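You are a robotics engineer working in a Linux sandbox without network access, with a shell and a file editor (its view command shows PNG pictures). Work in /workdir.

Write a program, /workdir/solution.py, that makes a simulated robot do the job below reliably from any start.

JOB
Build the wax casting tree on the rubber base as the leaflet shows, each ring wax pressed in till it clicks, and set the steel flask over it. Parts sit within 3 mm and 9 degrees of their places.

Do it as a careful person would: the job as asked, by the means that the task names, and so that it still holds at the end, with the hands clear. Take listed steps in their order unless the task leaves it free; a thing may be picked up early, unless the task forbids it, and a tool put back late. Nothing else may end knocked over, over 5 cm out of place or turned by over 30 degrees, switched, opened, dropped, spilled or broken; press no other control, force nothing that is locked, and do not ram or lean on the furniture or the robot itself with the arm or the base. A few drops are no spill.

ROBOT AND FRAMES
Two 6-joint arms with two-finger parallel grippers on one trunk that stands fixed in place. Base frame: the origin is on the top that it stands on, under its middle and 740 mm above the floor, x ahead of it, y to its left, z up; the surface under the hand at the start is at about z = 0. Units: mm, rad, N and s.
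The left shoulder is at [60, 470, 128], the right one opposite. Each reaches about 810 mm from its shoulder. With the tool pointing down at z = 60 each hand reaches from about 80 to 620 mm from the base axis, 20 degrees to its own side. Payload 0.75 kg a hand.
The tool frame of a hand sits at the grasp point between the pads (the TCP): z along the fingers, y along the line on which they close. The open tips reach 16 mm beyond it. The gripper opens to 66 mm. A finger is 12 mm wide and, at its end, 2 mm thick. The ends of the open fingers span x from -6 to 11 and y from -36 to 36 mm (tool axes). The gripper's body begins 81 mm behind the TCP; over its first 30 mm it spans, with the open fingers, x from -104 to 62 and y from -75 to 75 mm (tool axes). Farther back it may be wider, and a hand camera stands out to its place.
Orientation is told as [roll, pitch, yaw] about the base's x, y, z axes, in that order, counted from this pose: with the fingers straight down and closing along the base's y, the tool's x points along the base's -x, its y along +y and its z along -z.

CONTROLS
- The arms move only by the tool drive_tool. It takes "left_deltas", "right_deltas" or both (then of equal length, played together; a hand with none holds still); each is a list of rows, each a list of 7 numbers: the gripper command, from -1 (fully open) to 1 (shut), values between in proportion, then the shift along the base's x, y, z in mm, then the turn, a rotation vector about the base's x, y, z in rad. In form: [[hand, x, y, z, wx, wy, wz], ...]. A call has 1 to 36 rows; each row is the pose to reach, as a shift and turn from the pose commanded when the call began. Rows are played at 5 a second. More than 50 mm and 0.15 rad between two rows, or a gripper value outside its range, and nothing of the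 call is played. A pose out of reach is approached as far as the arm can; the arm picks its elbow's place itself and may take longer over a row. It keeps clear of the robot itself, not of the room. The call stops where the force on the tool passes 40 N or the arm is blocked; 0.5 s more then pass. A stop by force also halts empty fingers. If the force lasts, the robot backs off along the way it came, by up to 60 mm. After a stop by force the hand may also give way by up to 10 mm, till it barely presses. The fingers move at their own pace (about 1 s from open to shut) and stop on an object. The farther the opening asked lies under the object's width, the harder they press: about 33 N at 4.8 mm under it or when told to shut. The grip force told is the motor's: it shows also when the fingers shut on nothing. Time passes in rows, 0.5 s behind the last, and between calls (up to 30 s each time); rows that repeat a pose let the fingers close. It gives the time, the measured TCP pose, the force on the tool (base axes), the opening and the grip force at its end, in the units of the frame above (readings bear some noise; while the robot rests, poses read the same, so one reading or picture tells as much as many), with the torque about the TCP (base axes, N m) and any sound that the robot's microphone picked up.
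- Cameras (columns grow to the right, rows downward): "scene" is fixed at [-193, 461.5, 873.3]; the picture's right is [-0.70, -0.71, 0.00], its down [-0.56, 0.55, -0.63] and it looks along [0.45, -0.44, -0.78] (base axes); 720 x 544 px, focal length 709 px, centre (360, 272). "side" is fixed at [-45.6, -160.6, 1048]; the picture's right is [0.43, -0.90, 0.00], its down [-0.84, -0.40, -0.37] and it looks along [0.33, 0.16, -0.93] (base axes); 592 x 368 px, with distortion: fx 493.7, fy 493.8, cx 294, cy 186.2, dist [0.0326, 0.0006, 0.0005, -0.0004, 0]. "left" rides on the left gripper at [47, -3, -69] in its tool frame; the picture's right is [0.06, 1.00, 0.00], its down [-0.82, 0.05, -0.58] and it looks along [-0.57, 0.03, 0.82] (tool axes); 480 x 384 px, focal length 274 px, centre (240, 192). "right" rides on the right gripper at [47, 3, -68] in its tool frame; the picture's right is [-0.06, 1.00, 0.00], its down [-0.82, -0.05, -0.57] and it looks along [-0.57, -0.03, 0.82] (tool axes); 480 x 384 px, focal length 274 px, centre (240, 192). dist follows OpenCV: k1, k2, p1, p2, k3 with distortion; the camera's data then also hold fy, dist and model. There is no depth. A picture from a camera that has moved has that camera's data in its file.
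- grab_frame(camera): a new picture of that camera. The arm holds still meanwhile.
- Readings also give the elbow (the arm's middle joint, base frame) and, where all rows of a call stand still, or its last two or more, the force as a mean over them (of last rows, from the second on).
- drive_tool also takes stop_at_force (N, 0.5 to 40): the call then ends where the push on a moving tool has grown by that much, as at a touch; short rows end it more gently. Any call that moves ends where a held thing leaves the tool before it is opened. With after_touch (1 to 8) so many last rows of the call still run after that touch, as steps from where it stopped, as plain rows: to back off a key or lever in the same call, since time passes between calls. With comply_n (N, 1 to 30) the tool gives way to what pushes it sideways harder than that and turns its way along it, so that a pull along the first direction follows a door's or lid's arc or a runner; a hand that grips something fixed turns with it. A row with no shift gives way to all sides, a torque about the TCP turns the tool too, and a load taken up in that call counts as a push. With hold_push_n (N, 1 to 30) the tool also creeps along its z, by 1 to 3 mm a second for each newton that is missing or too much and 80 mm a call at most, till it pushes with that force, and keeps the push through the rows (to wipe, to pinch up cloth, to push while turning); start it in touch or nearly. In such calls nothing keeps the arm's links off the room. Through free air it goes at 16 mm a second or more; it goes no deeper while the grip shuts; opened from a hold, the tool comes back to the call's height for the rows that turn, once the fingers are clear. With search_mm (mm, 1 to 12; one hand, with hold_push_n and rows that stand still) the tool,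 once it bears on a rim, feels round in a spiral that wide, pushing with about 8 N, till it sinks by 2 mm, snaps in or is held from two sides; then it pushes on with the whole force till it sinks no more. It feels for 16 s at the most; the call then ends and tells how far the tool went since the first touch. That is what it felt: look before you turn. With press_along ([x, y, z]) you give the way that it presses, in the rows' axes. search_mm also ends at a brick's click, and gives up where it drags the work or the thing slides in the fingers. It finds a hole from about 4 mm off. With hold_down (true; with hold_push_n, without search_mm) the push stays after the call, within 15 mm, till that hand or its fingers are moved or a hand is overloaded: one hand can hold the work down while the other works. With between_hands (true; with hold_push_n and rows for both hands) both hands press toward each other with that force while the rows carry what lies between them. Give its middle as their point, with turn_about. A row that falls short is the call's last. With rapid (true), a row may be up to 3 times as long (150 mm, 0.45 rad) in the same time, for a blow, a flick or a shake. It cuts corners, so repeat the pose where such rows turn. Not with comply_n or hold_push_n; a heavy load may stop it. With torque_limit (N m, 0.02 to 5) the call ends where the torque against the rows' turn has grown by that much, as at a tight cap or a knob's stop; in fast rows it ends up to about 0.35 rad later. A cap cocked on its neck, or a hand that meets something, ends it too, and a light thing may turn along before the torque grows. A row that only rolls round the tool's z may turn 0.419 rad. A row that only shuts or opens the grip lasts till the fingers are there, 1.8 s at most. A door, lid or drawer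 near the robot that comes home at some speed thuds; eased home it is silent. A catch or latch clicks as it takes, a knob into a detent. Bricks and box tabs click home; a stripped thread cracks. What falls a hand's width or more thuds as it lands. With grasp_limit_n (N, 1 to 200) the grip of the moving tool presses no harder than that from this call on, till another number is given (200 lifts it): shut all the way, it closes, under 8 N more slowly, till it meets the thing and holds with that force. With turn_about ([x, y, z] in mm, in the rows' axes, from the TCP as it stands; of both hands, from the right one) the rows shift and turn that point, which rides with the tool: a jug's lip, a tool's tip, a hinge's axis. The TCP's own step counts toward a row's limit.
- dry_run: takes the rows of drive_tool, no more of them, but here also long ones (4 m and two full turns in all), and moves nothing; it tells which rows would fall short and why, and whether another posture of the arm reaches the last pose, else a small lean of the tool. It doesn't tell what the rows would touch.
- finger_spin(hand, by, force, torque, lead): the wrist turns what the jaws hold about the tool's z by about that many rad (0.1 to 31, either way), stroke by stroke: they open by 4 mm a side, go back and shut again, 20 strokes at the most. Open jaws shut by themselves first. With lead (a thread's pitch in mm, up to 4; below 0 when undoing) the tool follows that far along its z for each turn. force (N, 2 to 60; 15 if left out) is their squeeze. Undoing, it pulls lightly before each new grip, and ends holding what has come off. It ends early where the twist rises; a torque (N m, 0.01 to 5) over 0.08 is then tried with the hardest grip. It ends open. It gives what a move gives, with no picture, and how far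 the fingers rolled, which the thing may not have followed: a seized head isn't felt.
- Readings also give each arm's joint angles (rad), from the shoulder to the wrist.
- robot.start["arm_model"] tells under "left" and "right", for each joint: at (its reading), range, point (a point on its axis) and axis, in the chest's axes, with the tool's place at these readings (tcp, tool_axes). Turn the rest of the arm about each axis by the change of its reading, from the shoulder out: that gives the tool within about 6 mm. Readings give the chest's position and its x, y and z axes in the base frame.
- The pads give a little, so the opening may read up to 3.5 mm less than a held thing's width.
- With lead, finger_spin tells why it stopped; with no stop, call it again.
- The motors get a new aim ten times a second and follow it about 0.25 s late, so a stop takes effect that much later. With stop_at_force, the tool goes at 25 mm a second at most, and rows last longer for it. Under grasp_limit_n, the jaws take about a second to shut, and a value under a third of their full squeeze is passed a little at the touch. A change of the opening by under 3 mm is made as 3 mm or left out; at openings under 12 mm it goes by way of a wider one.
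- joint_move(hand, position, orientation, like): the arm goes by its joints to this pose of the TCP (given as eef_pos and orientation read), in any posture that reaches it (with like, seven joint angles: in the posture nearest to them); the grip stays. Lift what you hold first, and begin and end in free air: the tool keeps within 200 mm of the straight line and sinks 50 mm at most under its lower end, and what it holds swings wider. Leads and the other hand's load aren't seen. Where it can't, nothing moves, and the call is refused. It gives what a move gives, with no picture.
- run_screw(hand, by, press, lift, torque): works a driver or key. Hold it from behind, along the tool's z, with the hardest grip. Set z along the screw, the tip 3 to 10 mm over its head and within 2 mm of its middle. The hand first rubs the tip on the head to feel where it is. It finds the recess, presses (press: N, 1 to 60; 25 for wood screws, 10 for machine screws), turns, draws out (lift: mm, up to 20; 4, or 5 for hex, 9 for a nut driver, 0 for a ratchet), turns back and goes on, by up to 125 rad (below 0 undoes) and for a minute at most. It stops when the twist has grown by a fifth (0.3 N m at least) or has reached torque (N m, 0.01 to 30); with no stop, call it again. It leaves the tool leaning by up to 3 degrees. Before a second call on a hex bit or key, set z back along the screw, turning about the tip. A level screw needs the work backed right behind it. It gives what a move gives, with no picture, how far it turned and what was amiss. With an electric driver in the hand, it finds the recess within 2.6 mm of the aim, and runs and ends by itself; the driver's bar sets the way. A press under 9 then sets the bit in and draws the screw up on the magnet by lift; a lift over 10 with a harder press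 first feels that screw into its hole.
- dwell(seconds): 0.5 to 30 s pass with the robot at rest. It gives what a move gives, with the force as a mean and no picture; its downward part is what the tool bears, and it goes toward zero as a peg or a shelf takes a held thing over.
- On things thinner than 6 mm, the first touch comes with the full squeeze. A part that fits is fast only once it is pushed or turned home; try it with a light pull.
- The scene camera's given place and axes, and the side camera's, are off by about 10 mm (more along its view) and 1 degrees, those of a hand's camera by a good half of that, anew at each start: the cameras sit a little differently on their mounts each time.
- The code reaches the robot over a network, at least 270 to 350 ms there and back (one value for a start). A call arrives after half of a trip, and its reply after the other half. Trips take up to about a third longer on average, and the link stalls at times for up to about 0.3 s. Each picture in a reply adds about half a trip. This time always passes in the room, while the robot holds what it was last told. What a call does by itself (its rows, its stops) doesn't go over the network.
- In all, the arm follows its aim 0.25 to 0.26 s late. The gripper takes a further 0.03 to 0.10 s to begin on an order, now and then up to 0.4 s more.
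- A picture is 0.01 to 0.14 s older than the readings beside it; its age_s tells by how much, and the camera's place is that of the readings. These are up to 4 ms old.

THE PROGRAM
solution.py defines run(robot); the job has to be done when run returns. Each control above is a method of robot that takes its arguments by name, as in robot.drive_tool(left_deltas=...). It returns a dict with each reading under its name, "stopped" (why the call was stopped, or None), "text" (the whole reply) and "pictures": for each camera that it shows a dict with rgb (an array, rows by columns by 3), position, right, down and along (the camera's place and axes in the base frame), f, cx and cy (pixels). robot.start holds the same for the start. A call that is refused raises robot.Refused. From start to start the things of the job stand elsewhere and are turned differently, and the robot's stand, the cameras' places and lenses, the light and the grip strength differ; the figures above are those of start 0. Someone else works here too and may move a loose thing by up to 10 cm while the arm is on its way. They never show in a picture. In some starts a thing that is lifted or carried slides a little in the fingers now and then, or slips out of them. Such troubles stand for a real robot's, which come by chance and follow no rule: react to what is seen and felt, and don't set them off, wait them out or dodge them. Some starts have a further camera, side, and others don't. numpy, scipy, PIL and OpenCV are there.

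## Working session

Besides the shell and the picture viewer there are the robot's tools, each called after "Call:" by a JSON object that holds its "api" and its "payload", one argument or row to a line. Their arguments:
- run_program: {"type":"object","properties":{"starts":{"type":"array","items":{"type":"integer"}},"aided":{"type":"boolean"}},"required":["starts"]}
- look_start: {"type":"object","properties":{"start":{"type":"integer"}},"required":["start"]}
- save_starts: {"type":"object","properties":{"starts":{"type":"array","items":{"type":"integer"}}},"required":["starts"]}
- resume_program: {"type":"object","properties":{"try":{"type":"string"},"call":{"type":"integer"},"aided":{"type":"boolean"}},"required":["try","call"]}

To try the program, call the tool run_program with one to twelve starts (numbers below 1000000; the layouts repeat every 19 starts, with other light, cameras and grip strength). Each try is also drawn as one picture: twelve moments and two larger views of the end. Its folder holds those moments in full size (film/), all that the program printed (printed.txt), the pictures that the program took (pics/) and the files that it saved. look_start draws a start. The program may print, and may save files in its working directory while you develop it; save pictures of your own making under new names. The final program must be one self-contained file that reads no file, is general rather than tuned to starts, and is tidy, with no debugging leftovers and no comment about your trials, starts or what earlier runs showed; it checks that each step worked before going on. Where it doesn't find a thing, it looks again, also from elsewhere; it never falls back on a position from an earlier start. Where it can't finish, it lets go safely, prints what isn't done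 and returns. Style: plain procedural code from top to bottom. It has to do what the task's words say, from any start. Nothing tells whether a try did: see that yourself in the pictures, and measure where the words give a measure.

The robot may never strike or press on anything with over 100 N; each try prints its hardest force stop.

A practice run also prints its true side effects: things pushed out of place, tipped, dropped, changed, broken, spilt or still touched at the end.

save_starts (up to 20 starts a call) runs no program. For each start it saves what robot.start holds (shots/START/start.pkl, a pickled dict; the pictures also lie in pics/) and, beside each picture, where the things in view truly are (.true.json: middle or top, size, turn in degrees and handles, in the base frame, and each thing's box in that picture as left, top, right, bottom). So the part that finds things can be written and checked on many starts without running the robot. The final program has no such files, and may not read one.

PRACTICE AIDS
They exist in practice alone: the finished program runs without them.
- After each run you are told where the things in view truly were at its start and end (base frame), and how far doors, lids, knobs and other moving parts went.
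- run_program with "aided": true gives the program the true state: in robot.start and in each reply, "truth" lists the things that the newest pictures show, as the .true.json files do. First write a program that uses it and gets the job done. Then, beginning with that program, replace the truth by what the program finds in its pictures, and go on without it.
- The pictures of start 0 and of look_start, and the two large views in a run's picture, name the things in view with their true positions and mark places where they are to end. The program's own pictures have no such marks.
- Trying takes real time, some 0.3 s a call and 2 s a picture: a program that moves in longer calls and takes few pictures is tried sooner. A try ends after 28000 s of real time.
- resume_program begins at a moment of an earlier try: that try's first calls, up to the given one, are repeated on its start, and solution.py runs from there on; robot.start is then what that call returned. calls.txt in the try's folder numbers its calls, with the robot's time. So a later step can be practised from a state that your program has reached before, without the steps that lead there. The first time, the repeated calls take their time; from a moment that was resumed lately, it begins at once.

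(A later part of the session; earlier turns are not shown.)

```bash
cd /workdir && cat src/p7.py src/p6.py
```

```text
# ---------------------------------------------------------------- watching

def free_sight(pic):
    """The part of a picture that the fingers and their load leave free."""
    hiding = fingers(pic) + [(t.shape, pic.hand @ inv(pic.arm.T) @ place(t), t.colour) for t in load(pic.arm)]
    return cv2.erode((render(pic, hiding) == 0).astype(np.uint8), np.ones((5, 5)), borderValue=0)


def find_opening(pic, frames, edge, spread):
    """Near these frames, the pose at which an edge is darkest inside and brightest outside, with that contrast."""
    spots = [shift(*spot) for spot in grid(-spread, spread, -spread, spread, .25)]
    poses = (np.array(frames)[:, None] @ spots).reshape(-1, 4, 4)
    sides = [project(pic, edge * (1 + d / norm(edge).min()) @ poses[:, :3, :3].swapaxes(1, 2) + poses[:, None, :3, 3])
             for d in (-.55, .55)]
    shown = np.minimum(*[sample(free_sight(pic), pixels, cv2.INTER_NEAREST) for pixels in sides])
    inner, outer = (sample(pic.rgb[..., 0].astype(np.float32), pixels) for pixels in sides)
    merit = (np.tanh(3 * (outer - inner) / (outer + inner + 10)) * shown).mean(1)
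    best = poses[merit.argmax()]
    near = (merit > .9 * merit.max()) & (abs(poses - best).max((1, 2)) < 1) & (poses[:, :3, 0] @ best[:3, 0] > .9)
    if not near.any():
        return best, 0.
    offset = np.average([diff(T, best) for T in poses[near]], 0, merit[near] - .9 * merit.max())
    return nudge(best, offset), merit.max()


def find_hole(pic):
    """Turns the base's frame till its square hole lies on the dark square in the picture; tells whether that shows."""
    base, side = world.base, np.c_[np.full(9, 4.3), np.linspace(-3.6, 3.6, 9), np.zeros(9)]
    frames = [base.T @ shift(z=22) @ turn(z=yaw) for yaw in np.radians(np.arange(-55, 56))]
    hole, contrast = find_opening(pic, frames, np.concatenate([apply(Q, side) for Q in QUARTERS]), 1.5)
    log('hole', f'{contrast:.2f}', diff(hole, frames[55]) * DEG, np.degrees(yaw_of(hole)) % 90)
    if contrast > .3:
        base.T = base.T @ turn(z=(yaw_of(inv(base.T) @ hole) + PI / 4) % (PI / 2) - PI / 4)
    return contrast > .3


def find_socket(pic, frame, spread):
    return find_opening(pic, [frame], 2.1 * circle(24), spread)


def refit_rod(pic, rod):
    """The mounted rod leans in its hole; the dark socket in its top shows which way."""
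    if any(t.kind in RINGS for t in load(rod)):
        return True
    plumb = place(rod.owner) @ rod.seat
    top, contrast = find_socket(pic, plumb @ shift(z=76), 4.5)
    x, y, _ = apply(inv(plumb), top[:3, 3]) / 76
    log('refit rod', f'{contrast:.2f}', np.r_[x, y] * 76)
    if contrast > .5:
        rod.T = rod.seat @ turn(-y, x)
    return contrast > .5


def cover(pic, thing):
    """The share of a thing's visible pixels that have its colour."""
    drawn = render(pic, [(thing.shape, place(thing), thing.colour)] + neighbours(pic, [thing])) == 1
    return (pic.masks[thing.colour][drawn] > .3).sum() / max(drawn.sum(), 100) if thing.colour in pic.masks else 0


def play_of(thing):
    """The larger moves that a mounted thing can make: a runner tips toward a socket, and a loose ring swivels."""
    if thing.kind == 'runner':
        return [Q @ shift(10 + 8 * a) @ turn(y=a) @ shift(-10) @ inv(Q) for Q in QUARTERS for a in (.1, .2)]
    return [turn(z=a) for a in np.arange(-1.4, 1.5, .4) if thing.kind in RINGS and not thing.clicked]


def refit(pic, thing, slide=0):
    """Updates a resting or mounted thing from a picture; tells whether it shows there, or None if it is hidden."""
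    swivel = 1e-4 if thing.kind in ('base', 'flask', 'spacer') and thing.rest != 'lying' else .1
    reaches = (20, 14, 10, 6, 4, 2) if slide and thing.kind == 'flask' else (8, 6, 4, 2)
    if thing.rest:
        rock = dict(purple=(.01, .14), rod=(.03, .03)).get(thing.kind, (.01, .01))
        anchor = settled(thing) if slide else pose(settled(thing)[:3, :3], thing.T[:3, 3])
        prior = trust([*((6, 6, 1.5) if slide else (2, 2, .8)), *rock, swivel], upright(anchor))
    elif thing.owner is None:
        anchor, prior = thing.T, trust([2, 2, 1, .05, .05, .05])
    elif thing.kind == 'rod':
        return refit_rod(pic, thing)
    else:
        play = .7 if thing.kind == 'spacer' else 2
        anchor = place(thing.owner) @ thing.seat @ turn(z=yaw_of(thing.T))
        prior = trust([play, play, play / 2, .05, .05, swivel])
    if slide and thing is world.base and load(thing):  # the tree shows better than the base under it
        result = fit(pic, [thing], prior, 0, (3, 2), anchor, fit(pic, tree(), prior, slide, reaches, anchor).T)
    else:
        result = max((fit(pic, [thing], prior, s, reaches, anchor) for s in {slide, 0}), key=lambda r: r.score)
    if thing.owner and result.score < .9:
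        rivals = [fit(pic, [thing], prior, slide, reaches, anchor @ T, anchor @ T) for T in play_of(thing)]
        result = max([result] + [r for r in rivals if r.score > result.score + .05], key=lambda r: r.score)
    log('refit', thing.kind, f'{result.score:.2f} {result.length:.0f}', diff(result.T, place(thing)) * DEG, diff(result.T, anchor)[2:] * DEG[2:])
    if result.length * norm(result.T[:3, 3] - pic.T[:3, 3]) / pic.f < min(1.6 * thing.shape.radius, 55):
        return None
    if result.score < .55:
        return bool(cover(pic, thing) > .8)
    put(thing, result.T, thing.owner)
    return True


def refit_held(pic, thing):
    """Updates where a thing sits between the fingers, even if it has slid; tells whether it shows there."""
    roll = np.r_[0, 0, 0, place(thing)[:3, 1]] * .15 * (thing.kind in RINGS)  # a ring rolls between the pads
    roll *= stem_hidden(thing, place(thing), pic.T).max() < .7
    firm, slack = (np.linalg.inv(np.linalg.inv(trust(play, pic.hand, place(thing))) + np.outer(roll, roll))
                   for play in ([1.5, .4, 1, .04, .06, .04], [7, 1, 5, .15, .3, .15]))
    result = fit(pic, [thing], firm, 0, (8, 5, 3, 2), pic.hand @ thing.gripped)
    moved = diff(result.T, pic.hand @ thing.gripped)
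    strained = moved @ firm @ moved > 6
    if result.score < .72 or strained:
        starts = [nudge(place(thing), roll * k) for k in ((0, 3, -3, 6, -6) if roll.any() else [0])]
        slid = max((fit(pic, [thing], slack, slide, (18, 14, 10, 8, 5, 3, 2), start=T)
                    for slide in (0, 40) for T in starts),
                   key=lambda r: r.score * (r.length > 30) - .15 * norm(diff(r.T, starts[0])[3:]))
        log('slid?', f'{result.score:.2f} {slid.score:.2f} {moved @ firm @ moved:.1f}')
        if slid.score > result.score + (-.03 if strained else .1):
            result, thing.gripped = slid, inv(pic.hand) @ slid.T
            log('SLID')
    log('held', thing.kind, f'{result.score:.2f} {result.length:.0f}', diff(inv(pic.hand) @ result.T, thing.gripped) * DEG)
    if result.score < .45 or result.length < 60:
        return result.length < 60 or cover(pic, thing) > .5
    put(thing, result.T, pic.arm)
    if roll.any():
        thing.gripped = thing.gripped @ turn(y=diff(inv(thing.gripped) @ thing.T, shift())[4])
    return True


def mark_astray(*things):
    world.astray += [t for t in things if not any(t is u for u in world.astray)]


def lineage(thing):
    return lineage(thing.owner) + [thing] if hasattr(thing, 'kind') else []


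def watch(arm, thing=None, slide=0):
    """Looks at what the hand holds, and at a thing with all that it is mounted on."""
    pic, rod = look(arm), part('rod', 'red')
    if rod.owner is world.base and any(t.kind == 'runner' for t in lineage(thing)):
        refit_rod(pic, rod)
    for held in load(arm):
        if not refit_held(pic, held):
            raise Trouble(f'the {title(held)} does not show in the fingers')
    unseen = [t for t in lineage(thing) if refit(pic, t, slide if t.owner is None else slide // 3) is False]
    if unseen and unseen[-1] is thing:
        mark_astray(*unseen)
        raise Trouble(f'the {title(thing)} does not show where it was')
    return pic


def find_tree_turn(pic):
    """After the base was moved: the turn at which the parts on it fit the picture best."""
    base, found = world.base, []
    for T in [base.T @ turn(z=yaw) for yaw in np.arange(-PI / 2, PI / 2, .1)]:
        base.T = T
        result = fit(pic, load(base), trust([2, 2, 1, .02, .02, .05]))
        found.append((result.score, T @ turn(z=diff(result.T, place(load(base)[0]))[5])))
    base.T = max(found, key=first)[1]


# ---------------------------------------------------------------- searching

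def come_to_rest(thing):
    """Names the way in which a loose thing rests; one that is propped on something gets no name."""
    heights, thing.rest = cloud_of([thing])[:, 2], None
    for rest, (lie, _) in RESTS[thing.kind].items():
        T = min((thing.T @ S for S in SYMMETRIES[thing.kind]), key=lambda T: norm(T[2, :3] - lie[2, :3]).round(3))
        guess, resting = new_thing(thing.kind, thing.colour, T, rest), apply(lie, thing.shape.cloud)[:, 2]
        if (norm(T[2, :3] - lie[2, :3]) < .8 and abs(np.ptp(heights) - np.ptp(resting)) < 3.4
                and abs(heights.mean() - resting.mean()) < 3.5
                and (rest != 'racked' or holder_of(guess)) and apart(T, world.base.T) > 52):
            thing.T, thing.rest = settled(guess), rest
            return


def look_from(arm, view):
    visit(arm, view)
    if not load(arm) and arm.opening < 60:
        set_opening(arm, 66)
    return look(arm)


def views_around(point, count):
    """Poses from which one hand sees a point from near by, and from sides as different as can be."""
    arm, views = min(world.arms, key=lambda a: norm(a.shoulder - point) + .1 * norm(a.T[:3, 3] - point)), []
    points = surroundings(point[:2], *load(arm))
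    for grasp in fan(shift(*point), ROUND, (0, .35, -.7), 0):
        for distance in (60, 90, 120, 150):
            hand = grasp.T @ shift(z=-distance)
            if hand[2, 3] > 75 and joint_room(arm, hand) > .05 and min(clearance(arm, hand, 66, points)) > 22:
                views.append((hand, apply(hand, arm.camera[:3, 3]) - point))
                break
    chosen = sorted(views, key=lambda view: norm(diff(view[0], arm.T)[3:]))[:1]
    while 0 < len(chosen) < count:
        chosen.append(min(views, key=lambda v: max(v[1] @ c[1] / norm(c[1]) for c in chosen) / norm(v[1])))
    return [(arm, hand) for hand, _ in chosen]


def stray_pixels(pic, thing):
    """Where a picture shows a thing's colour and no other known thing accounts for it."""
    known = all_but(thing, *world.astray)
    labels = render(pic, [(t.shape, place(t), t.colour) for t in known])
    alike = np.isin(labels, [k + 1 for k, t in enumerate(known) if t.colour == thing.colour or t.kind == 'leaflet'])
    stray = (pic.masks[thing.colour] > .5) & (cv2.dilate(alike.astype(np.uint8), np.ones((7, 7))) == 0)
    return cv2.morphologyEx(stray.astype(np.uint8), cv2.MORPH_OPEN, np.ones((2, 2)))


def fit_views(pics, thing):
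    """Fits a thing's whole pose to several pictures; tells how well it explains them."""
    prior = trust([6, 6, 6, .25, .25, .25])
    for reaches in ((7, 5), (4, 3), (2,)):
        fits = [fit(pic, [thing], prior, 0, reaches) for pic in pics]
        pull = sum((f.info + prior / 9) @ diff(f.T, thing.T) for f in fits)
        thing.T = nudge(thing.T, np.linalg.solve(sum(f.info + prior / 9 for f in fits), pull))
    drawn = np.array([render(pic, [(thing.shape, thing.T, thing.colour)] + neighbours(pic, [thing])) == 1
                      for pic in pics])
    right = (drawn & [pic.masks[thing.colour] > .5 for pic in pics]).sum()
    overlap = right / ((drawn | [pic.stray for pic in pics]).sum() + 1)
    return (overlap + sum(f.score * f.length for f in fits) / (sum(f.length for f in fits) + 20)) / 2


def make_out(pics, thing, point):
    """The pose, however it is turned, in which a thing near the point explains the pictures; or None."""
    shape = thing.shape
    for margin in (45, 12):
        rays = []
        for pic in pics:
            middle, distance = project(pic, point), norm(point - pic.T[:3, 3])
            near = norm(np.indices(pic.luma.shape).T.swapaxes(0, 1) - middle[::-1]) * distance / pic.f
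            pic.stray = (stray_pixels(pic, thing) > 0) & (near < shape.radius + margin)
            if pic.stray.sum() > 40:
                way = ray(pic, np.argwhere(pic.stray).mean(0)[::-1])
                rays.append((pic, (np.eye(3) - np.outer(way, way) / (way @ way)) * pic.stray.sum() * distance ** 2))
        if len(rays) < 2:
            return None
        point = np.linalg.lstsq(sum(A for _, A in rays), sum(A @ pic.T[:3, 3] for pic, A in rays), rcond=None)[0]
    random = np.random.default_rng(0)
    area = norm(np.cross(shape.quads[:, 2] - shape.quads[:, 0], shape.quads[:, 3] - shape.quads[:, 1]))
    body = random.choice(shape.centres, 110, p=area / area.sum())
    turns, misfit = Rotation.random(2500, random).as_matrix(), 0
    for pic, _ in rays:
        pixels = project(pic, (body - body.mean(0)) @ turns.swapaxes(1, 2) + point).astype(np.float32)
        seen = random.choice(np.argwhere(pic.stray)[:, ::-1], 40).astype(np.float32)
        gap = cv2.distanceTransform((pic.masks[thing.colour] < .5).astype(np.uint8), cv2.DIST_L2, 3)
        misfit += np.minimum(sample(gap, pixels), 5).mean(1) + np.mean([norm(pixels - s).min(1) for s in seen], 0)
    guesses = []
    for R in turns[np.argsort(misfit)[[*range(12), *range(12, 60, 4)]]]:
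        thing.T = pose(R, point - R @ body.mean(0))
        guesses.append((fit_views(pics, thing), thing.T))
    thing.T = max(guesses, key=first)[1]
    merit = fit_views(pics, thing)
    log('make_out', thing.kind, point, f'{merit:.2f}', np.sort([g[0] for g in guesses])[::-3], thing.T[:3, 3], thing.T[2, :3])
    return thing.T if merit > .55 else None


def inspect(thing, point):
    """Looks at a spot from all sides; if the thing lies there, notes how, and tells so."""
    pics, before = [look_from(*view) for view in views_around(point, 4)], thing.T
    if make_out(pics, thing, point) is None:
        thing.T = before
        return False
    if thing.kind == 'rod':  # only its socket tells its ends apart
        thing.T = max((thing.T, thing.T @ shift(z=76) @ turn(x=PI)), key=lambda T: max(
            [find_socket(pic, T @ shift(z=76), 1)[1] for pic in pics if apply(inv(T), pic.T[:3, 3])[2] > 100] or [.2]))
    come_to_rest(thing)
    return True


def recognise_again(pics, thing):
    """Takes over the pose of such a thing if the newest picture shows one that rests free; tells whether it does."""
    world.things = all_but(thing)
    if thing.kind == 'flask':
        found = [find_flask(pics[-4:], grid(-40, 600, -520, 520, 5))] if len(pics) > 2 else []
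    else:
        near = cKDTree(cloud_of(all_but(*world.astray))[:, :2])
        found = [t for t in detect(pics[-1], thing.colour) if t.kind == 'base' or t.merit > .78 and t.kind != 'rod'
                 and t.rest != 'racked' and near.query(cloud_of([t])[:, :2])[0].min() > 6]
    world.things.append(thing)
    found = [t for t in found if t and t.kind == thing.kind]
    if found:
        match = min(found, key=lambda t: apart(t.T, thing.T))
        keep_turn = turn(z=yaw_of(thing.T) - yaw_of(match.T)) if thing.kind == 'base' else shift()
        thing.T, thing.rest = settled(match) @ keep_turn, match.rest
    return bool(found)


def search(thing):
    """Finds a thing again that is not where it was thought to be: first near by, then all over the table."""
    last = apply(place(thing), thing.shape.middle)
    if thing.owner:
        for view in views_around(last, 4):
            pic = look_from(*view)
            if [refit(pic, t, 8) for t in lineage(thing)][-1]:
                return
        put(thing, place(thing), None)
        mark_astray(*[t for t in load(thing) if not t.clicked])
    arm = min(world.arms, key=lambda a: norm(a.T[:2, 3] - last[:2]))
    x, y, _ = last - arm.shoulder
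    views = [(arm, view_pose(arm, aside - arm.side * np.arctan2(y, x), np.clip(np.hypot(x, y) + out, 220, 490),
                             180, swivel, .1, 0))
             for aside, out, swivel in ((0, 30, 0), (-.15, -30, 1), (.15, -30, -1), (0, -70, 0))]
    views += [(a, view_pose(a, *view) @ turn(z=swivel))
              for swivel in (.3, -.3) for a in (arm, other(arm)) for view in VIEWS]
    pics, inspected = [], []
    for view in views:
        pics = pics[-3:] + [look_from(*view)]
        if recognise_again(pics, thing):
            if thing is world.base and load(thing):
                find_tree_turn(pics[-1])
            return log('FOUND', thing.kind, thing.rest, thing.T[:3, 3])
        if thing.kind not in ('base', 'flask'):
            stray = stray_pixels(pics[-1], thing)
            count, blobs, _, centres = cv2.connectedComponentsWithStats(cv2.dilate(stray, np.ones((7, 7))))
            for k in range(1, count):
                spot = ground(pics[-1], centres[k], 15)
                area = stray[blobs == k].sum() * (norm(spot - pics[-1].T[:3, 3]) / pics[-1].f) ** 2
                if (area > .2 * thing.shape.radius ** 2 and -100 < spot[0] < 620 and abs(spot[1]) < 560
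                        and sum(norm(spot - s) < 40 for s in inspected) < 2):
                    inspected.append(spot)
                    if inspect(thing, spot):
                        return log('FOUND', thing.kind, thing.rest, thing.T[:3, 3])
    raise Trouble(f'the {title(thing)} is nowhere to be seen')


# ---------------------------------------------------------------- planning

TILTS = (0, .25, -.25, .5, -.5)
ROUND = np.arange(12) * PI / 6
RINGS = ('blue', 'green', 'purple')
# The turns after which each kind of thing is the same as before.
SYMMETRIES = dict(rod=QUARTERS, runner=QUARTERS, flask=[turn(z=a) for a in ROUND],
                  spacer=[turn(z=a) @ flip for a in ROUND for flip in (shift(), shift(z=34) @ turn(x=PI))],
                  **{kind: QUARTERS[::2] for kind in RINGS})
SOCKETS = [(0, BRANCH), (BRANCH, 0), (-BRANCH, 0), (0, -BRANCH)]  # from the back to the front


def fan(point, yaws, tilts, width, depth=0., cost=0.):
    """Grasps about a point of a thing: the hand's pose in the thing's frame, the width, and a price."""
    return [Record(T=point @ turn(z=yaw) @ turn(y=tilt) @ DOWN @ shift(z=depth), width=width, cost=cost)
            for yaw in yaws for tilt in tilts]


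def grasps(kind):
    """What lies flat is taken at half a right angle, so that the opposite lean stands it up."""
    square, across, steep = ROUND[::3], ROUND[3::6], (1.25, PI / 2, 1.9)
    if kind == 'rod':
        return (fan(shift(z=33), square, TILTS, 8.) + fan(shift(z=33), square, [.785], 8., -1)
                + fan(shift(z=38), square, steep, 8., 1.5))
    if kind == 'runner':
        found = [g for tilt in TILTS for g in fan(shift(z=2.2 + 5 * abs(tilt)), square + PI / 4, [tilt], 23.4)]
        for socket in [quarter @ shift(BRANCH, 0, 6) for quarter in QUARTERS]:
            found += fan(socket, ROUND[[0, 1, 5, 6, 7, 11]], TILTS + (.8, -.8), 10.2, 2.5, 14)
            found += fan(socket @ turn(x=PI), (0, PI), (.95, -.95), 10.2, 1, 14)
            found += fan(socket @ turn(x=PI), (0, PI), (0, .5, -.5, 1.5, -1.5, 2, -2), 10.2, 2.5, 40)
        return found
    if kind == 'spacer':
        return [g for end in SYMMETRIES[kind][:2] for z in (20, 26)
                for g in fan(end @ shift(z=z), ROUND, TILTS + (.785,), 17.8, 3, (z - 20) / 3)
                ] + fan(shift(z=17), ROUND, [PI / 2], 17.8, 6)
    if kind == 'flask':
        return [g for bearing in ROUND for g in fan(turn(z=bearing) @ shift(0, 43.7, 102), (0, PI), TILTS, 2.7)]
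    found = fan(shift(z=-3.7), across, TILTS, 21.3, 1) + fan(shift(z=-3.7), across, (.65, .785), 21.3, 0, 2)
    found += fan(shift(z=-3), across, [.95], 21.3, .6, 2)
    for roll in (0, .4, -.4):
        price = 2 + 5 * abs(roll)
        found += fan(turn(y=roll) @ shift(z=3), across, [2.15], 21.3, .6, price)
        found += fan(turn(y=roll + PI) @ shift(z=-3.7), across, [.785], 21.3, 0, price)
        for side in (roll, roll + PI):
            found += fan(turn(y=side), across, steep, 21.3, 1.4, price)
            found += fan(turn(y=side) @ shift(x=9.2), across, [PI / 2], 3.8, 1.8, price + 12)
    if kind == 'blue':
        found += fan(shift(), across, (-.65, -.8), 21.3, 4.5, 1) + fan(shift(z=-3), across, [-.95], 21.3, .6, 2)
    height, width = dict(blue=(3.5, 7.2), green=(2, 9.8), purple=(5, 14))[kind]
    return found + fan(shift(z=height), (0, PI), TILTS, width)


def stem_hidden(thing, T, camera):
    """The shares of a plain ring's stem, the only sign of its roll, that its band and the rod hide from a camera."""
    if thing.kind != 'blue':
        return np.zeros(2)
    sight = cKDTree(np.linspace(apply(T, -STEM_TIP * UP), camera[:3, 3], 120))
    band, rod = apply(T, thing.shape.centres[thing.shape.centres[:, 2] > -10]), cloud_of([part('rod', 'red')])
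    return np.clip([1 - sight.query(band)[0].min() / 3, 2 - sight.query(rod)[0].min() / 3], 0, 1)


def pose_cost(arm, hand, opening, points, rise, slack=0.):
    """How awkward a pose of the hand is; infinite where it is out of reach or would touch something."""
    lean = np.arccos(np.clip(-hand[2, 2], -1, 1))
    if lean > 1 + .15 * slack or hand[2, 3] + slack < abs(hand[2, :2]) @ [4.9, opening / 2]:
        return np.inf
    room = min(joint_room(arm, hand), joint_room(arm, shift(z=rise) @ hand)) + .04 * slack
    if room < .03 or elbow_room(arm, shift(z=rise) @ hand) < 8 - 6 * slack:
        return np.inf
    by_fingers, by_body = np.add(clearance(arm, hand, opening, points), [2.3 * slack, 6 * slack])
    if by_fingers < .8 or by_body < 10:
        return np.inf
    stretch = max(0, .85 - joints(arm, hand @ inv(TIPS))[2])
    return .4 / room + 25 * stretch + 16 / (by_fingers + 1) + 40 / by_body + 5 * lean - hand[2, 0] + 8 * abs(hand[2, 1])


def surroundings(spot, *ignored):
    """Points on the things around a spot, thinned out with distance."""
    points = cloud_of(all_but(*ignored))
    return np.r_[points[norm(points[:, :2] - spot) < 70], points[::7]]


def options(thing, poses, margin, rise, slack=0.):
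    """The ways in which an arm can hold a thing at one of the poses, the least awkward first."""
    points, found = surroundings(poses[0][:2, 3], thing), []
    for grasp in grasps(thing.kind):
        for arm in world.arms:
            cost, k = min((pose_cost(arm, T @ grasp.T, grasp.width + margin, points, rise, slack), k)
                          for k, T in enumerate(poses))
            if cost < np.inf:
                found.append(Record(cost=cost + grasp.cost, arm=arm, grasp=grasp, thing=thing, goal=poses[k],
                                    opening=grasp.width + margin, exit=UP, rest=None))
    return sorted(found, key=lambda way: way.cost)


def ways_to_take(thing, slack):
    """The options for picking a thing up, each with a direction in which it and the hand come clear."""
    points, body, found = surroundings(thing.T[:2, 3], thing), cloud_of([thing]), []
    exits = [(0, UP)]
    if not thing.rest:
        near = cKDTree(points)
        exits = sorted(((sum(near.query(body + s * way)[0].min() < 2.5 for s in range(8, 60, 4)) - way[2], way)
                        for way in np.r_[[UP], .6 * circle(12) + .8 * UP, .8 * circle(12) + .6 * UP]), key=first)
    for way in options(thing, [thing.T], 12 - 4 * slack, 35, slack):
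        for price, way.exit in exits[:12]:
            if all(pose_cost(way.arm, shift(*s * way.exit) @ thing.T @ way.grasp.T, way.opening, points, 0, slack)
                   < np.inf for s in (8, 20, 35)):
                way.cost += 4 * price
                found.append(way)
                break
    return found


def free_spots(thing, *ends):
    """Spots of the table with room for a thing, those nearest to the given poses first."""
    spots = grid(20, 480, -400, 400, 20)
    room = cKDTree(cloud_of(all_but(thing))[:, :2]).query(spots)[0] - min(thing.shape.radius, 46)
    detour = sum(norm(spots - T[:2, 3]) ** 2 for T in ends) ** .5 + 4 * np.maximum(45 - room, 0)
    return spots[room > 16][np.argsort(detour[room > 16])]


def good_rests(kind):
    """The ways to leave a thing on the table, as (name, pose) with each of its like sides up."""
    found = {}
    for rest, (lie, _) in RESTS[kind].items():
        if rest == ('lying' if kind in RINGS + ('rod',) else 'upright'):
            found.update({tuple((lie @ S)[2].round(2)): (rest, lie @ S) for S in SYMMETRIES[kind]})
    return list(found.values())


def best_way(ways, T, points):
    """Of these ways to hold a thing, the one that suits the pose T best, with the cost of both."""
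    return min(((w.cost + pose_cost(w.arm, T @ w.grasp.T, w.grasp.width + 12, points, 35), w) for w in ways), key=first)


def plan_relay(takes, mounts):
    """Where to set a thing down so that it can be taken again, by either arm, in a way that mounts it."""
    thing, plans = takes[0].thing, []
    reach = 560 + 44 * (thing.kind == 'flask')
    for rest, lie in good_rests(thing.kind):
        now, later = ([w for w in ways if (lie @ w.grasp.T)[2, 2] < -.54][:30] for ways in (takes, mounts))
        spots = [spot for spot in free_spots(thing, thing.T, world.base.T)
                 if all(any(norm(spot - w.arm.shoulder[:2]) < reach for w in ways) for ways in (now, later))]
        for spot in spots[:12] + spots[12:200:8]:
            points = surroundings(spot, thing)
            for T in [on_table(*spot, yaw) @ lie for yaw in ROUND]:
                price = best_way(later, T, points)[0]
                if price < min((plan.cost for plan in plans), default=np.inf):
                    cost, way = best_way(now, T, points)
                    plans.append(Record(**{**vars(way), 'cost': cost + price, 'goal': T, 'rest': rest}))
    return plans


def plan_move(things, seat, rise):
    """The best next move for one of these things: to the seat, to a resting pose, or else just into the open."""
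    for slack in (0, .5, 1):
        plans, choices = [], []
        for thing in things:
            takes = ways_to_take(thing, slack)
            turns = QUARTERS if slack and thing.kind in RINGS else SYMMETRIES[thing.kind]
            mounts = options(thing, [seat @ S for S in turns], 0, rise, slack)
            for way in mounts:
                way.cost += stem_hidden(thing, way.goal, way.goal @ way.grasp.T @ way.arm.camera) @ [50, 10]
            mounts = sorted((way for way in mounts if way.grasp.cost < 10), key=lambda way: way.cost)
            for take in takes:
                plans += [Record(**{**vars(take), 'cost': take.cost + way.cost, 'goal': seat}) for way in mounts
                          if way.arm is take.arm and np.array_equal(way.grasp.T, take.grasp.T)]
                if thing.rest in (None, 'inverted'):
                    plans.append(Record(**{**vars(take), 'cost': take.cost + 40, 'goal': None}))
            if takes and mounts:
                choices.append((takes, mounts))
        for takes, mounts in choices:
            if min((plan.cost for plan in plans), default=np.inf) > takes[0].cost + mounts[0].cost + 16:
                plans += plan_relay(takes, mounts)
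        if min((plan.cost for plan in plans), default=np.inf) < np.inf:
            return min(plans, key=lambda plan: plan.cost)
    raise Trouble(f'neither arm can bring the {title(things[0])} to its place')


def choose_front():
    """Turns the base's frame by quarters till a leaning hand comes at the tree most easily from its -y side."""
    def cost(arm, T):
        return min(pose_cost(arm, T @ shift(z=90) @ turn(z=-PI / 2) @ turn(y=.85) @ DOWN, 22, points, 20), 99)

    def effort(T):
        greens = min(sum(cost(arm, T @ shift(*socket)) for socket in SOCKETS)
                     + .005 * sum(norm(t.T[:3, 3] - arm.shoulder) for t in loose('green', 'green'))
                     for arm in world.arms)
        return greens + min(cost(arm, T @ Q) for arm in world.arms for Q in QUARTERS[1::2])

    base, points = world.base, surroundings(world.base.T[:2, 3], *tree())
    base.T = min((base.T @ Q for Q in QUARTERS), key=effort)
```

```bash
cd /workdir && cat src/p1.py src/p3.py
```

```text
"""Builds the wax casting tree on the rubber base and sets the flask over it.

Each part has a 3D model whose outline is fitted to the hand cameras' pictures.
A survey of the table finds the parts and calibrates both arms. Then the parts
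are fetched in the leaflet's order, lined up by sight, seated and checked.
Units are mm, rad and N. Poses are 4 x 4 matrices in the base frame. A hand's
frame has the tool's axes and its origin midway between the fingertips.
"""
from types import SimpleNamespace as Record

import cv2
import numpy as np
from scipy.spatial import cKDTree
from scipy.spatial.transform import Rotation

PI = np.pi
UP = np.array([0., 0., 1.])
world = Record(robot=None, arms=[], things=[], base=None, astray=[], clicks=0)


class Trouble(Exception):
    """A step did not work as planned."""


# ---------------------------------------------------------------- poses

def pose(R=np.eye(3), p=(0, 0, 0)):
    T = np.eye(4)
    T[:3, :3], T[:3, 3] = R, p
    return T


def turn(x=0., y=0., z=0.):
    return pose(cv2.Rodrigues(np.array([x, y, z], float))[0])


def shift(x=0., y=0., z=0.):
    return pose(p=(x, y, z))


def inv(T):
    return pose(T[:3, :3].T, -T[:3, 3] @ T[:3, :3])


def apply(T, points):
    return np.asarray(points) @ T[:3, :3].T + T[:3, 3]


def nudge(T, d):
    """T shifted by d[:3] and turned about its own origin by d[3:6]."""
    return pose(turn(*d[3:6])[:3, :3] @ T[:3, :3], T[:3, 3] + d[:3])


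def diff(A, B):
    """The nudge that takes B to A."""
    return np.r_[A[:3, 3] - B[:3, 3], Rotation.from_matrix(A[:3, :3] @ B[:3, :3].T).as_rotvec()]


def norm(v):
    return np.linalg.norm(v, axis=-1)


def first(row):
    return row[0]


def apart(A, B):
    return norm(A[:2, 3] - B[:2, 3])


def yaw_of(T):
    return np.arctan2(T[1, 0], T[0, 0])


def on_table(x, y, yaw=0.):
    return shift(x, y) @ turn(z=yaw)


def upright(T):
    return shift(*T[:3, 3]) @ turn(z=yaw_of(T))


def trust(sigmas, frame=np.eye(4), T=None):
    """Information matrix of a pose T that may shift along and turn about the frame's axes by so much."""
    A = np.kron(np.eye(2), frame[:3, :3].T)
    if T is not None:
        A[:3, 3:] = np.cross(frame[:3, 3] - T[:3, 3], frame[:3, :3].T)
    return A.T @ np.diag(np.asarray(sigmas, float) ** -2) @ A


# ---------------------------------------------------------------- shapes

def circle(count):
    a = np.arange(count) * 2 * PI / count
    return np.c_[np.cos(a), np.sin(a), 0 * a]


def grid(x0, x1, y0, y1, step):
    return np.mgrid[x0:x1 + 1e-6:step, y0:y1 + 1e-6:step].reshape(2, -1).T


def subdivide(rows, step):
    out = []
    for a, b in zip(rows, rows[1:]):
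        n = max(1, int(np.ceil(norm(b - a).max() / step)))
        out += [a + (b - a) * k / n for k in range(n)]
    return np.array(out + [rows[-1]])


def loft(loops, step=7):
    """Outward-facing quads that join a series of closed loops."""
    G = np.asarray(loops, float)
    G = subdivide(subdivide(np.concatenate([G, G[:, :1]], 1), step).swapaxes(0, 1), step)
    Q = np.stack([G[:-1, :-1], G[1:, :-1], G[1:, 1:], G[:-1, 1:]], 2).reshape(-1, 4, 3)
    volume = (np.cross(Q[:, 2] - Q[:, 0], Q[:, 3] - Q[:, 1]) * Q.mean(1)).sum()
    return Q if volume > 0 else Q[:, ::-1]


def lathe(profile, sides=24):
    """A profile of (radius, z) spun about z; four sides give a square bar."""
    a = (np.arange(sides) + .5) * 2 * PI / sides
    k = 2 ** .5 if sides == 4 else 1 + (PI / sides) ** 2 / 5
    return loft([np.c_[r * k * np.cos(a), r * k * np.sin(a), np.full(sides, z)] for r, z in profile])


def stack(sections, step=7):
    """A solid through rectangles given as (x0, x1, y0, y1, z)."""
    L = [np.array([[a, c, z], [b, c, z], [b, d, z], [a, d, z]], float) for a, b, c, d, z in sections]
    return loft([L[0] * 0 + L[0].mean(0)] + L + [L[-1] * 0 + L[-1].mean(0)], step)


def box(x0, x1, y0, y1, z0, z1):
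    return stack([(x0, x1, y0, y1, z0), (x0, x1, y0, y1, z1)])


def tube(r0, r1, z0, z1, bevel=0.):
    b = max(bevel, .01)
    return [(r0, z0), (r1 - b, z0), (r1, z0 + b), (r1, z1 - b), (r1 - b, z1), (r0, z1), (r0, z0)]


def mesh(*solids, dots=2):
    """Faces of the solids, a cloud of points on them, and points along their convex edges with both faces' normals."""
    normals, edges = [], []
    for Q in solids:
        N = np.cross(Q[:, 2] - Q[:, 0], Q[:, 3] - Q[:, 1])
        N /= norm(N)[:, None]
        normals.append(N)
        A, B = Q.reshape(-1, 3), np.roll(Q, -1, 1).reshape(-1, 3)
        real = norm(B - A) > 1e-6
        A, B, N = A[real], B[real], np.repeat(N, 4, 0)[real]
        i, j = cKDTree(A + B).query_pairs(1e-5, output_type='ndarray').T
        convex = (np.cross(N[i], N[j]) * (B - A)[i]).sum(1) > .01 * norm(B - A)[i]
        for a, b, n1, n2 in zip(A[i[convex]], B[i[convex]], N[i[convex]], N[j[convex]]):
            n = int(np.ceil(norm(b - a) / 1.5))
            edges += [(a + (b - a) * (k + .5) / n, (b - a) / n, n1, n2) for k in range(n)]
    quads = np.concatenate(solids)
    corners = np.linspace(*np.linspace(quads[:, :2], quads[:, :1:-1], dots).transpose(2, 0, 1, 3), dots).reshape(-1, 3)
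    cloud = corners[np.unique((corners / 2.5).round(), axis=0, return_index=True)[1]]
    low, high = corners.min(0), corners.max(0)
    return Record(quads=quads, normals=np.concatenate(normals), centres=quads.mean(1), edges=np.array(edges),
                  cloud=cloud, middle=(low + high) / 2, radius=norm(corners - (low + high) / 2).max())


def ring_mesh(*head):
    """A ring in the xz plane about its origin, with its stem along -z."""
    band = apply(turn(x=PI / 2), lathe(tube(8.5, 10.52, -3.55, 3.55, .5), 40))
    stem = lathe([(0, -STEM_TIP), (1.5, -STEM_TIP), (2, 2.5 - STEM_TIP), (2, -COLLAR), (3.6, -COLLAR),
                  (3.6, -11.7), (2.6, -11.7), (2.6, -10.2), (0, -10.2)], 16)
    return mesh(band, stem, *head)


def runner_mesh():
    branch = [box(7.5, 23.3, -2.9, 2.9, .8, 5.95),
              lathe([(0, 0), (5.12, 0), (5.12, 11.95), (0, 11.95)]) + [BRANCH, 0, 0]]
    return mesh(lathe(tube(4.3, 8.27, 0, 11.95, .55), 4),
                *[apply(quarter, solid) for solid in branch for quarter in QUARTERS])


QUARTERS = [turn(z=k * PI / 2) for k in range(4)]
BRANCH = 27.5      # from a runner's middle to its sockets
COLLAR = 13.7      # from a ring's middle to the collar that seats on a socket
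STEM_TIP = 20.7    # from a ring's middle to the end of its stem
FINGER = [(-4.9, 4.9, 0, 1.9, 0), (-28.6, 17.8, 6.6, 30.6, -65), (-32, 25, 7.8, 31, -77), (-32, 25, 9, 31, -96)]
SHAPES = dict(
    base=mesh(lathe([(0, 0), (52.4, 0), (52.4, 15.8), (51.7, 16.5), (48, 16.5), (47, 5), (14, 5), (10, 22),
                     (0, 22)], 64)),
    rod=mesh(box(-4, 4, -4, 4, 0, 76)),
    runner=runner_mesh(),
    spacer=mesh(lathe(tube(6, 8.9, 0, 34, .2), 32)),
    blue=ring_mesh(),
    green=ring_mesh(box(-6.5, 6.5, -4.9, 4.9, 8.7, 12)),
    purple=ring_mesh(lathe([(0, 8.3), (5.3, 8.3), (7.25, 10.55), (6, 13.95), (0, 13.95)])),
    flask=mesh(lathe(tube(42.8, 44.9, 0, 120), 64)),
    rack=mesh(box(-15.7, 15.7, -110, 110, 0, 16.3), dots=4),
    block=mesh(box(-19.7, 19.7, -24.7, 24.7, 0, 23.7), dots=4),
    leaflet=mesh(stack([(0, 193, -210, 210, 0), (134, 136, -210, 210, 265)], 14)),
    post=mesh(lathe([(0, 0), (52, 0), (52, 45), (40, 75), (28, 110), (28, 400), (0, 400)])),
    pedestal=mesh(lathe([(0, 0), (124, 0), (124, 26), (112, 98), (65, 100), (65, 150), (0, 150)])),
    finger=mesh(stack(FINGER)),
    thumb=mesh(stack([(a, b, -d, -c, z) for a, b, c, d, z in FINGER])))

# The ways that each kind of thing rests: its pose over a spot of the table,
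# and the turn about the vertical after which it looks the same (0: any turn).
RESTS = dict(
    base=dict(upright=(shift(), 0)),
    flask=dict(upright=(shift(), 0)),
    rod=dict(racked=(shift(z=4), PI / 2), upright=(shift(), PI / 2), lying=(shift(0, 38, 4) @ turn(x=PI / 2), PI)),
    runner=dict(upright=(shift(), PI / 2), inverted=(shift(z=12) @ turn(x=PI), PI / 2)),
    spacer=dict(upright=(shift(), 0), lying=(shift(0, 17, 9) @ turn(x=PI / 2), PI)),
    blue=dict(racked=(shift(z=16 + COLLAR), PI), lying=(shift(z=4) @ turn(x=PI / 2), 2 * PI)),
    green=dict(lying=(shift(z=4.5) @ turn(x=1.52), 2 * PI)),
    purple=dict(lying=(shift(z=5.4) @ turn(x=1.43), 2 * PI)))
KINDS = dict(black=['base'], red=['rod', 'spacer'], orange=['runner'], yellow=['runner'],
             blue=['blue'], green=['green'], purple=['purple'])


def new_thing(kind, colour, T, rest=None):
    """A thing's pose T counts from its owner: the table (None), another thing or an arm."""
    return Record(kind=kind, colour=colour, shape=SHAPES[kind], T=T, rest=rest, owner=None, seat=None, clicked=False)


def title(thing):
    return f'{thing.colour} {"ring" if thing.kind == thing.colour else thing.kind}'


def place(thing):
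    return thing.T if thing.owner is None else place(thing.owner) @ thing.T


def put(thing, T, owner):
    thing.T, thing.owner = (T if owner is None else inv(place(owner)) @ T), owner


def all_but(*things):
    return [t for t in world.things if not any(t is u for u in things)]


def part(kind, colour):
    return next(t for t in world.things if (t.kind, t.colour) == (kind, colour))


def loose(kind, colour):
    return [t for t in world.things if (t.kind, t.colour) == (kind, colour) and t.owner is None]


def load(owner):
    """All that an arm holds, or that is mounted on a thing."""
    return [u for t in world.things if t.owner is owner for u in [t] + load(t)]


def tree():
    return [world.base] + load(world.base)


# ---------------------------------------------------------------- arms

UPPER_ARM, FOREARM, TOOL_LENGTH = np.array([59.5, 0, 300]), 300., 199.75
JOINT_LOW = np.array([-3., -1.7, .42, -2.9, .25, -2.95])
JOINT_HIGH = np.array([3., 1.19, 3., 2.9, 2.15, 2.95])
# How far the joints end beyond their aim after a falling and after a rising move: unloaded, and more per N m.
USUAL_LAG = np.array([[2, 5, 0, 2, 4, 2], [-2, -2, -3, -2, -2, -2]]) / 1e3
LOAD_LAG = np.array([[0, 3.6, 4, 12, 9, 0], [0, 1.1, 1, 12, 9, 0]]) / 1e3
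STIFFNESS = np.array([43, 265, 227, 10, 37, 10]) * 1e3
TIPS = shift(4, 0, 15)
DOWN = turn(y=PI)


def camera_pose(shot):
    u, _, v = np.linalg.svd(np.c_[shot['right'], shot['down'], shot['along']])
    return pose(u @ v, shot['position'])


def tool_reading(name, reply):
    return pose(Rotation.from_euler('xyz', reply[name + '_orientation']).as_matrix(), reply[name + '_eef_pos']) @ DOWN


def new_arm(name, start):
    """errors holds 6 joint offsets, 4 joint sags per N m, and a nudge of the hand on the wrist."""
    read = tool_reading(name, start)
    shot = start['pictures'].get(name) or world.robot.grab_frame(camera=name)['pictures'][name]
    camera = inv(read) @ camera_pose(shot)
    shoulder = np.add(start['arm_model'][name]['point'][1], start['chest position'])
    arm = Record(name=name, shoulder=shoulder, side=np.sign(shoulder[1]), errors=np.zeros(16), cast=np.ones(3),
                 camera=inv(TIPS) @ camera, aim=read, aim_known=False, grip=-1., lag=USUAL_LAG.copy(), owner=None)
    take_readings(arm, start)
    return arm


def joints(arm, tool):
    """Joint angles for a tool pose, with the elbow up; a pose out of reach gives a straight arm."""
    wrist = apply(tool, [0, 0, -TOOL_LENGTH]) - arm.shoulder
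    upper, crook = norm(UPPER_ARM), np.arctan2(UPPER_ARM[0], UPPER_ARM[2])
    bend = np.arccos(np.clip((wrist @ wrist - upper ** 2 - FOREARM ** 2) / (2 * upper * FOREARM), -1, 1))
    lean = np.arctan2(norm(wrist[:2]), wrist[2]) - np.arctan2(FOREARM * np.sin(bend), upper + FOREARM * np.cos(bend))
    waist = np.arctan2(wrist[1], wrist[0])
    M = turn(y=-lean - bend) @ turn(z=-waist) @ tool
    return np.array([waist, lean - crook, bend + crook, np.arctan2(M[1, 2], M[0, 2]),
                     np.arccos(np.clip(M[2, 2], -1, 1)), np.arctan2(M[2, 1], -M[2, 0])])


def chain(arm, q):
    """A point on each joint's axis, the axes, and the tool's pose."""
    frames = [shift(*arm.shoulder) @ turn(z=q[0])]
    for link in (turn(y=q[1]), shift(*UPPER_ARM) @ turn(y=q[2]), shift(z=FOREARM) @ turn(z=q[3]),
                 turn(y=q[4]), turn(z=q[5])):
        frames.append(frames[-1] @ link)
    frames = np.array(frames)
    return frames[:, :3, 3], frames[range(6), :3, [2, 1, 1, 2, 1, 2]], frames[5] @ shift(z=TOOL_LENGTH)


def jacobian(arm, q, point):
    origins, axes, _ = chain(arm, q)
    return np.r_[np.cross(axes, point - origins).T, axes.T]


def weight_torques(arm, q):
    origins, axes, tool = chain(arm, q)
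    torque = np.zeros(6)
    for n, mass, centre in ((2, .8, .3 * origins[1] + .7 * origins[2]), (3, .75, .4 * origins[2] + .6 * origins[3]),
                            (6, .85, apply(tool, [-12, 0, -115]))):
        torque[:n] += np.cross(axes[:n], centre - origins[:n])[:, 2] * -.00981 * mass
    return torque


def lags(arm, q):
    return arm.lag + LOAD_LAG * weight_torques(arm, q)


def error_terms(arm, q):
    """How the joint offsets and the sag under the arm's own weight add to the joint angles."""
    return np.c_[np.eye(6), np.diag(weight_torques(arm, q))[:, 1:5]]


def true_hand(arm, read):
    q = joints(arm, read)
    return chain(arm, q + error_terms(arm, q) @ arm.errors[:10])[2] @ nudge(TIPS, arm.errors[10:])


def joints_for(arm, hand):
    """The joint readings at which the hand truly has this pose."""
    q = joints(arm, hand @ inv(nudge(TIPS, arm.errors[10:])))
    return q - error_terms(arm, q) @ arm.errors[:10]


def aim_for(arm, hand):
    """The joint angles to ask for, so that the hand comes near this pose from any side."""
    q = joints_for(arm, hand)
    return q - lags(arm, q).mean(0)


def joint_room(arm, hand):
    q = joints(arm, hand @ inv(TIPS)) - arm.errors[:6]
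    return min((q - JOINT_LOW).min(), (JOINT_HIGH - q).min())


def take_readings(arm, reply):
    arm.reply, arm.read, arm.opening = reply, tool_reading(arm.name, reply), reply[arm.name + '_opening']
    arm.force = np.array(reply.get(arm.name + '_mean force', reply[arm.name + '_ft_force']))
    arm.T = true_hand(arm, arm.read)


def drive(arm, aims, **options):
    """Plays tool poses as rows."""
    for first in range(0, len(aims), 36):
        part = aims[first:first + 36]
        rows = [[arm.grip, *diff(aim, arm.aim).tolist()] for aim in part]
        try:
            take_readings(arm, world.robot.drive_tool(**{arm.name + '_deltas': rows}, **options))
        except world.robot.Refused as refusal:
            raise Trouble(f'a move was refused: {refusal}')
        arm.aim = part[-1]
        world.clicks += sum(str(arm.reply.get('heard')).count(sound) for sound in ('snap', 'click'))
        if arm.reply['stopped'] or 'out of reach' in arm.reply['text']:
            arm.aim, arm.aim_known = arm.read, False
            raise Trouble(f'the {arm.name} arm did not get there: {arm.reply["stopped"] or "out of reach"}')


def pin_aim(arm):
    """Rows count from the commanded pose; an absolute move in free air makes that known again."""
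    if not arm.aim_known:
        angles = Rotation.from_matrix((arm.aim @ DOWN)[:3, :3]).as_euler('xyz')
        try:
            take_readings(arm, world.robot.joint_move(hand=arm.name, position=arm.aim[:3, 3].tolist(),
                                                      orientation=angles.tolist(),
                                                      like=arm.reply[arm.name + '_joint angles']))
            arm.aim_known = True
        except world.robot.Refused:
            pass


def move(arm, stations, step=40.):
    """Drives from the present aim through these joint angles, by at most step mm a row."""
    aims, q = [], joints(arm, arm.aim)
    for goal in stations:
        goal = np.clip(goal, JOINT_LOW - .025, JOINT_HIGH + .025)
        for n in range(1, 200):
            way = [chain(arm, q + (goal - q) * k / n)[2] for k in range(n + 1)]
            if all(norm(d[:3]) < step and norm(d[3:]) < .145 for d in map(diff, way[1:], way)):
                break
        aims, q = aims + way[1:], goal
    drive(arm, aims)


def set_opening(arm, opening, **options):
    arm.grip = float(np.clip(1 - opening / 33, -1, 1))
    drive(arm, [arm.aim] * 2, **options)


def look(arm):
    shot = world.robot.grab_frame(camera=arm.name)['pictures'][arm.name]
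    pic = Record(arm=arm, rgb=shot['rgb'], f=shot['f'], centre=np.array([shot['cx'], shot['cy']]) - .5,
                 read=arm.read, opening=arm.opening)
    locate_camera(pic)
    return develop(pic)


def locate_camera(pic):
    pic.hand = true_hand(pic.arm, pic.read)
    pic.T = pic.hand @ pic.arm.camera
```

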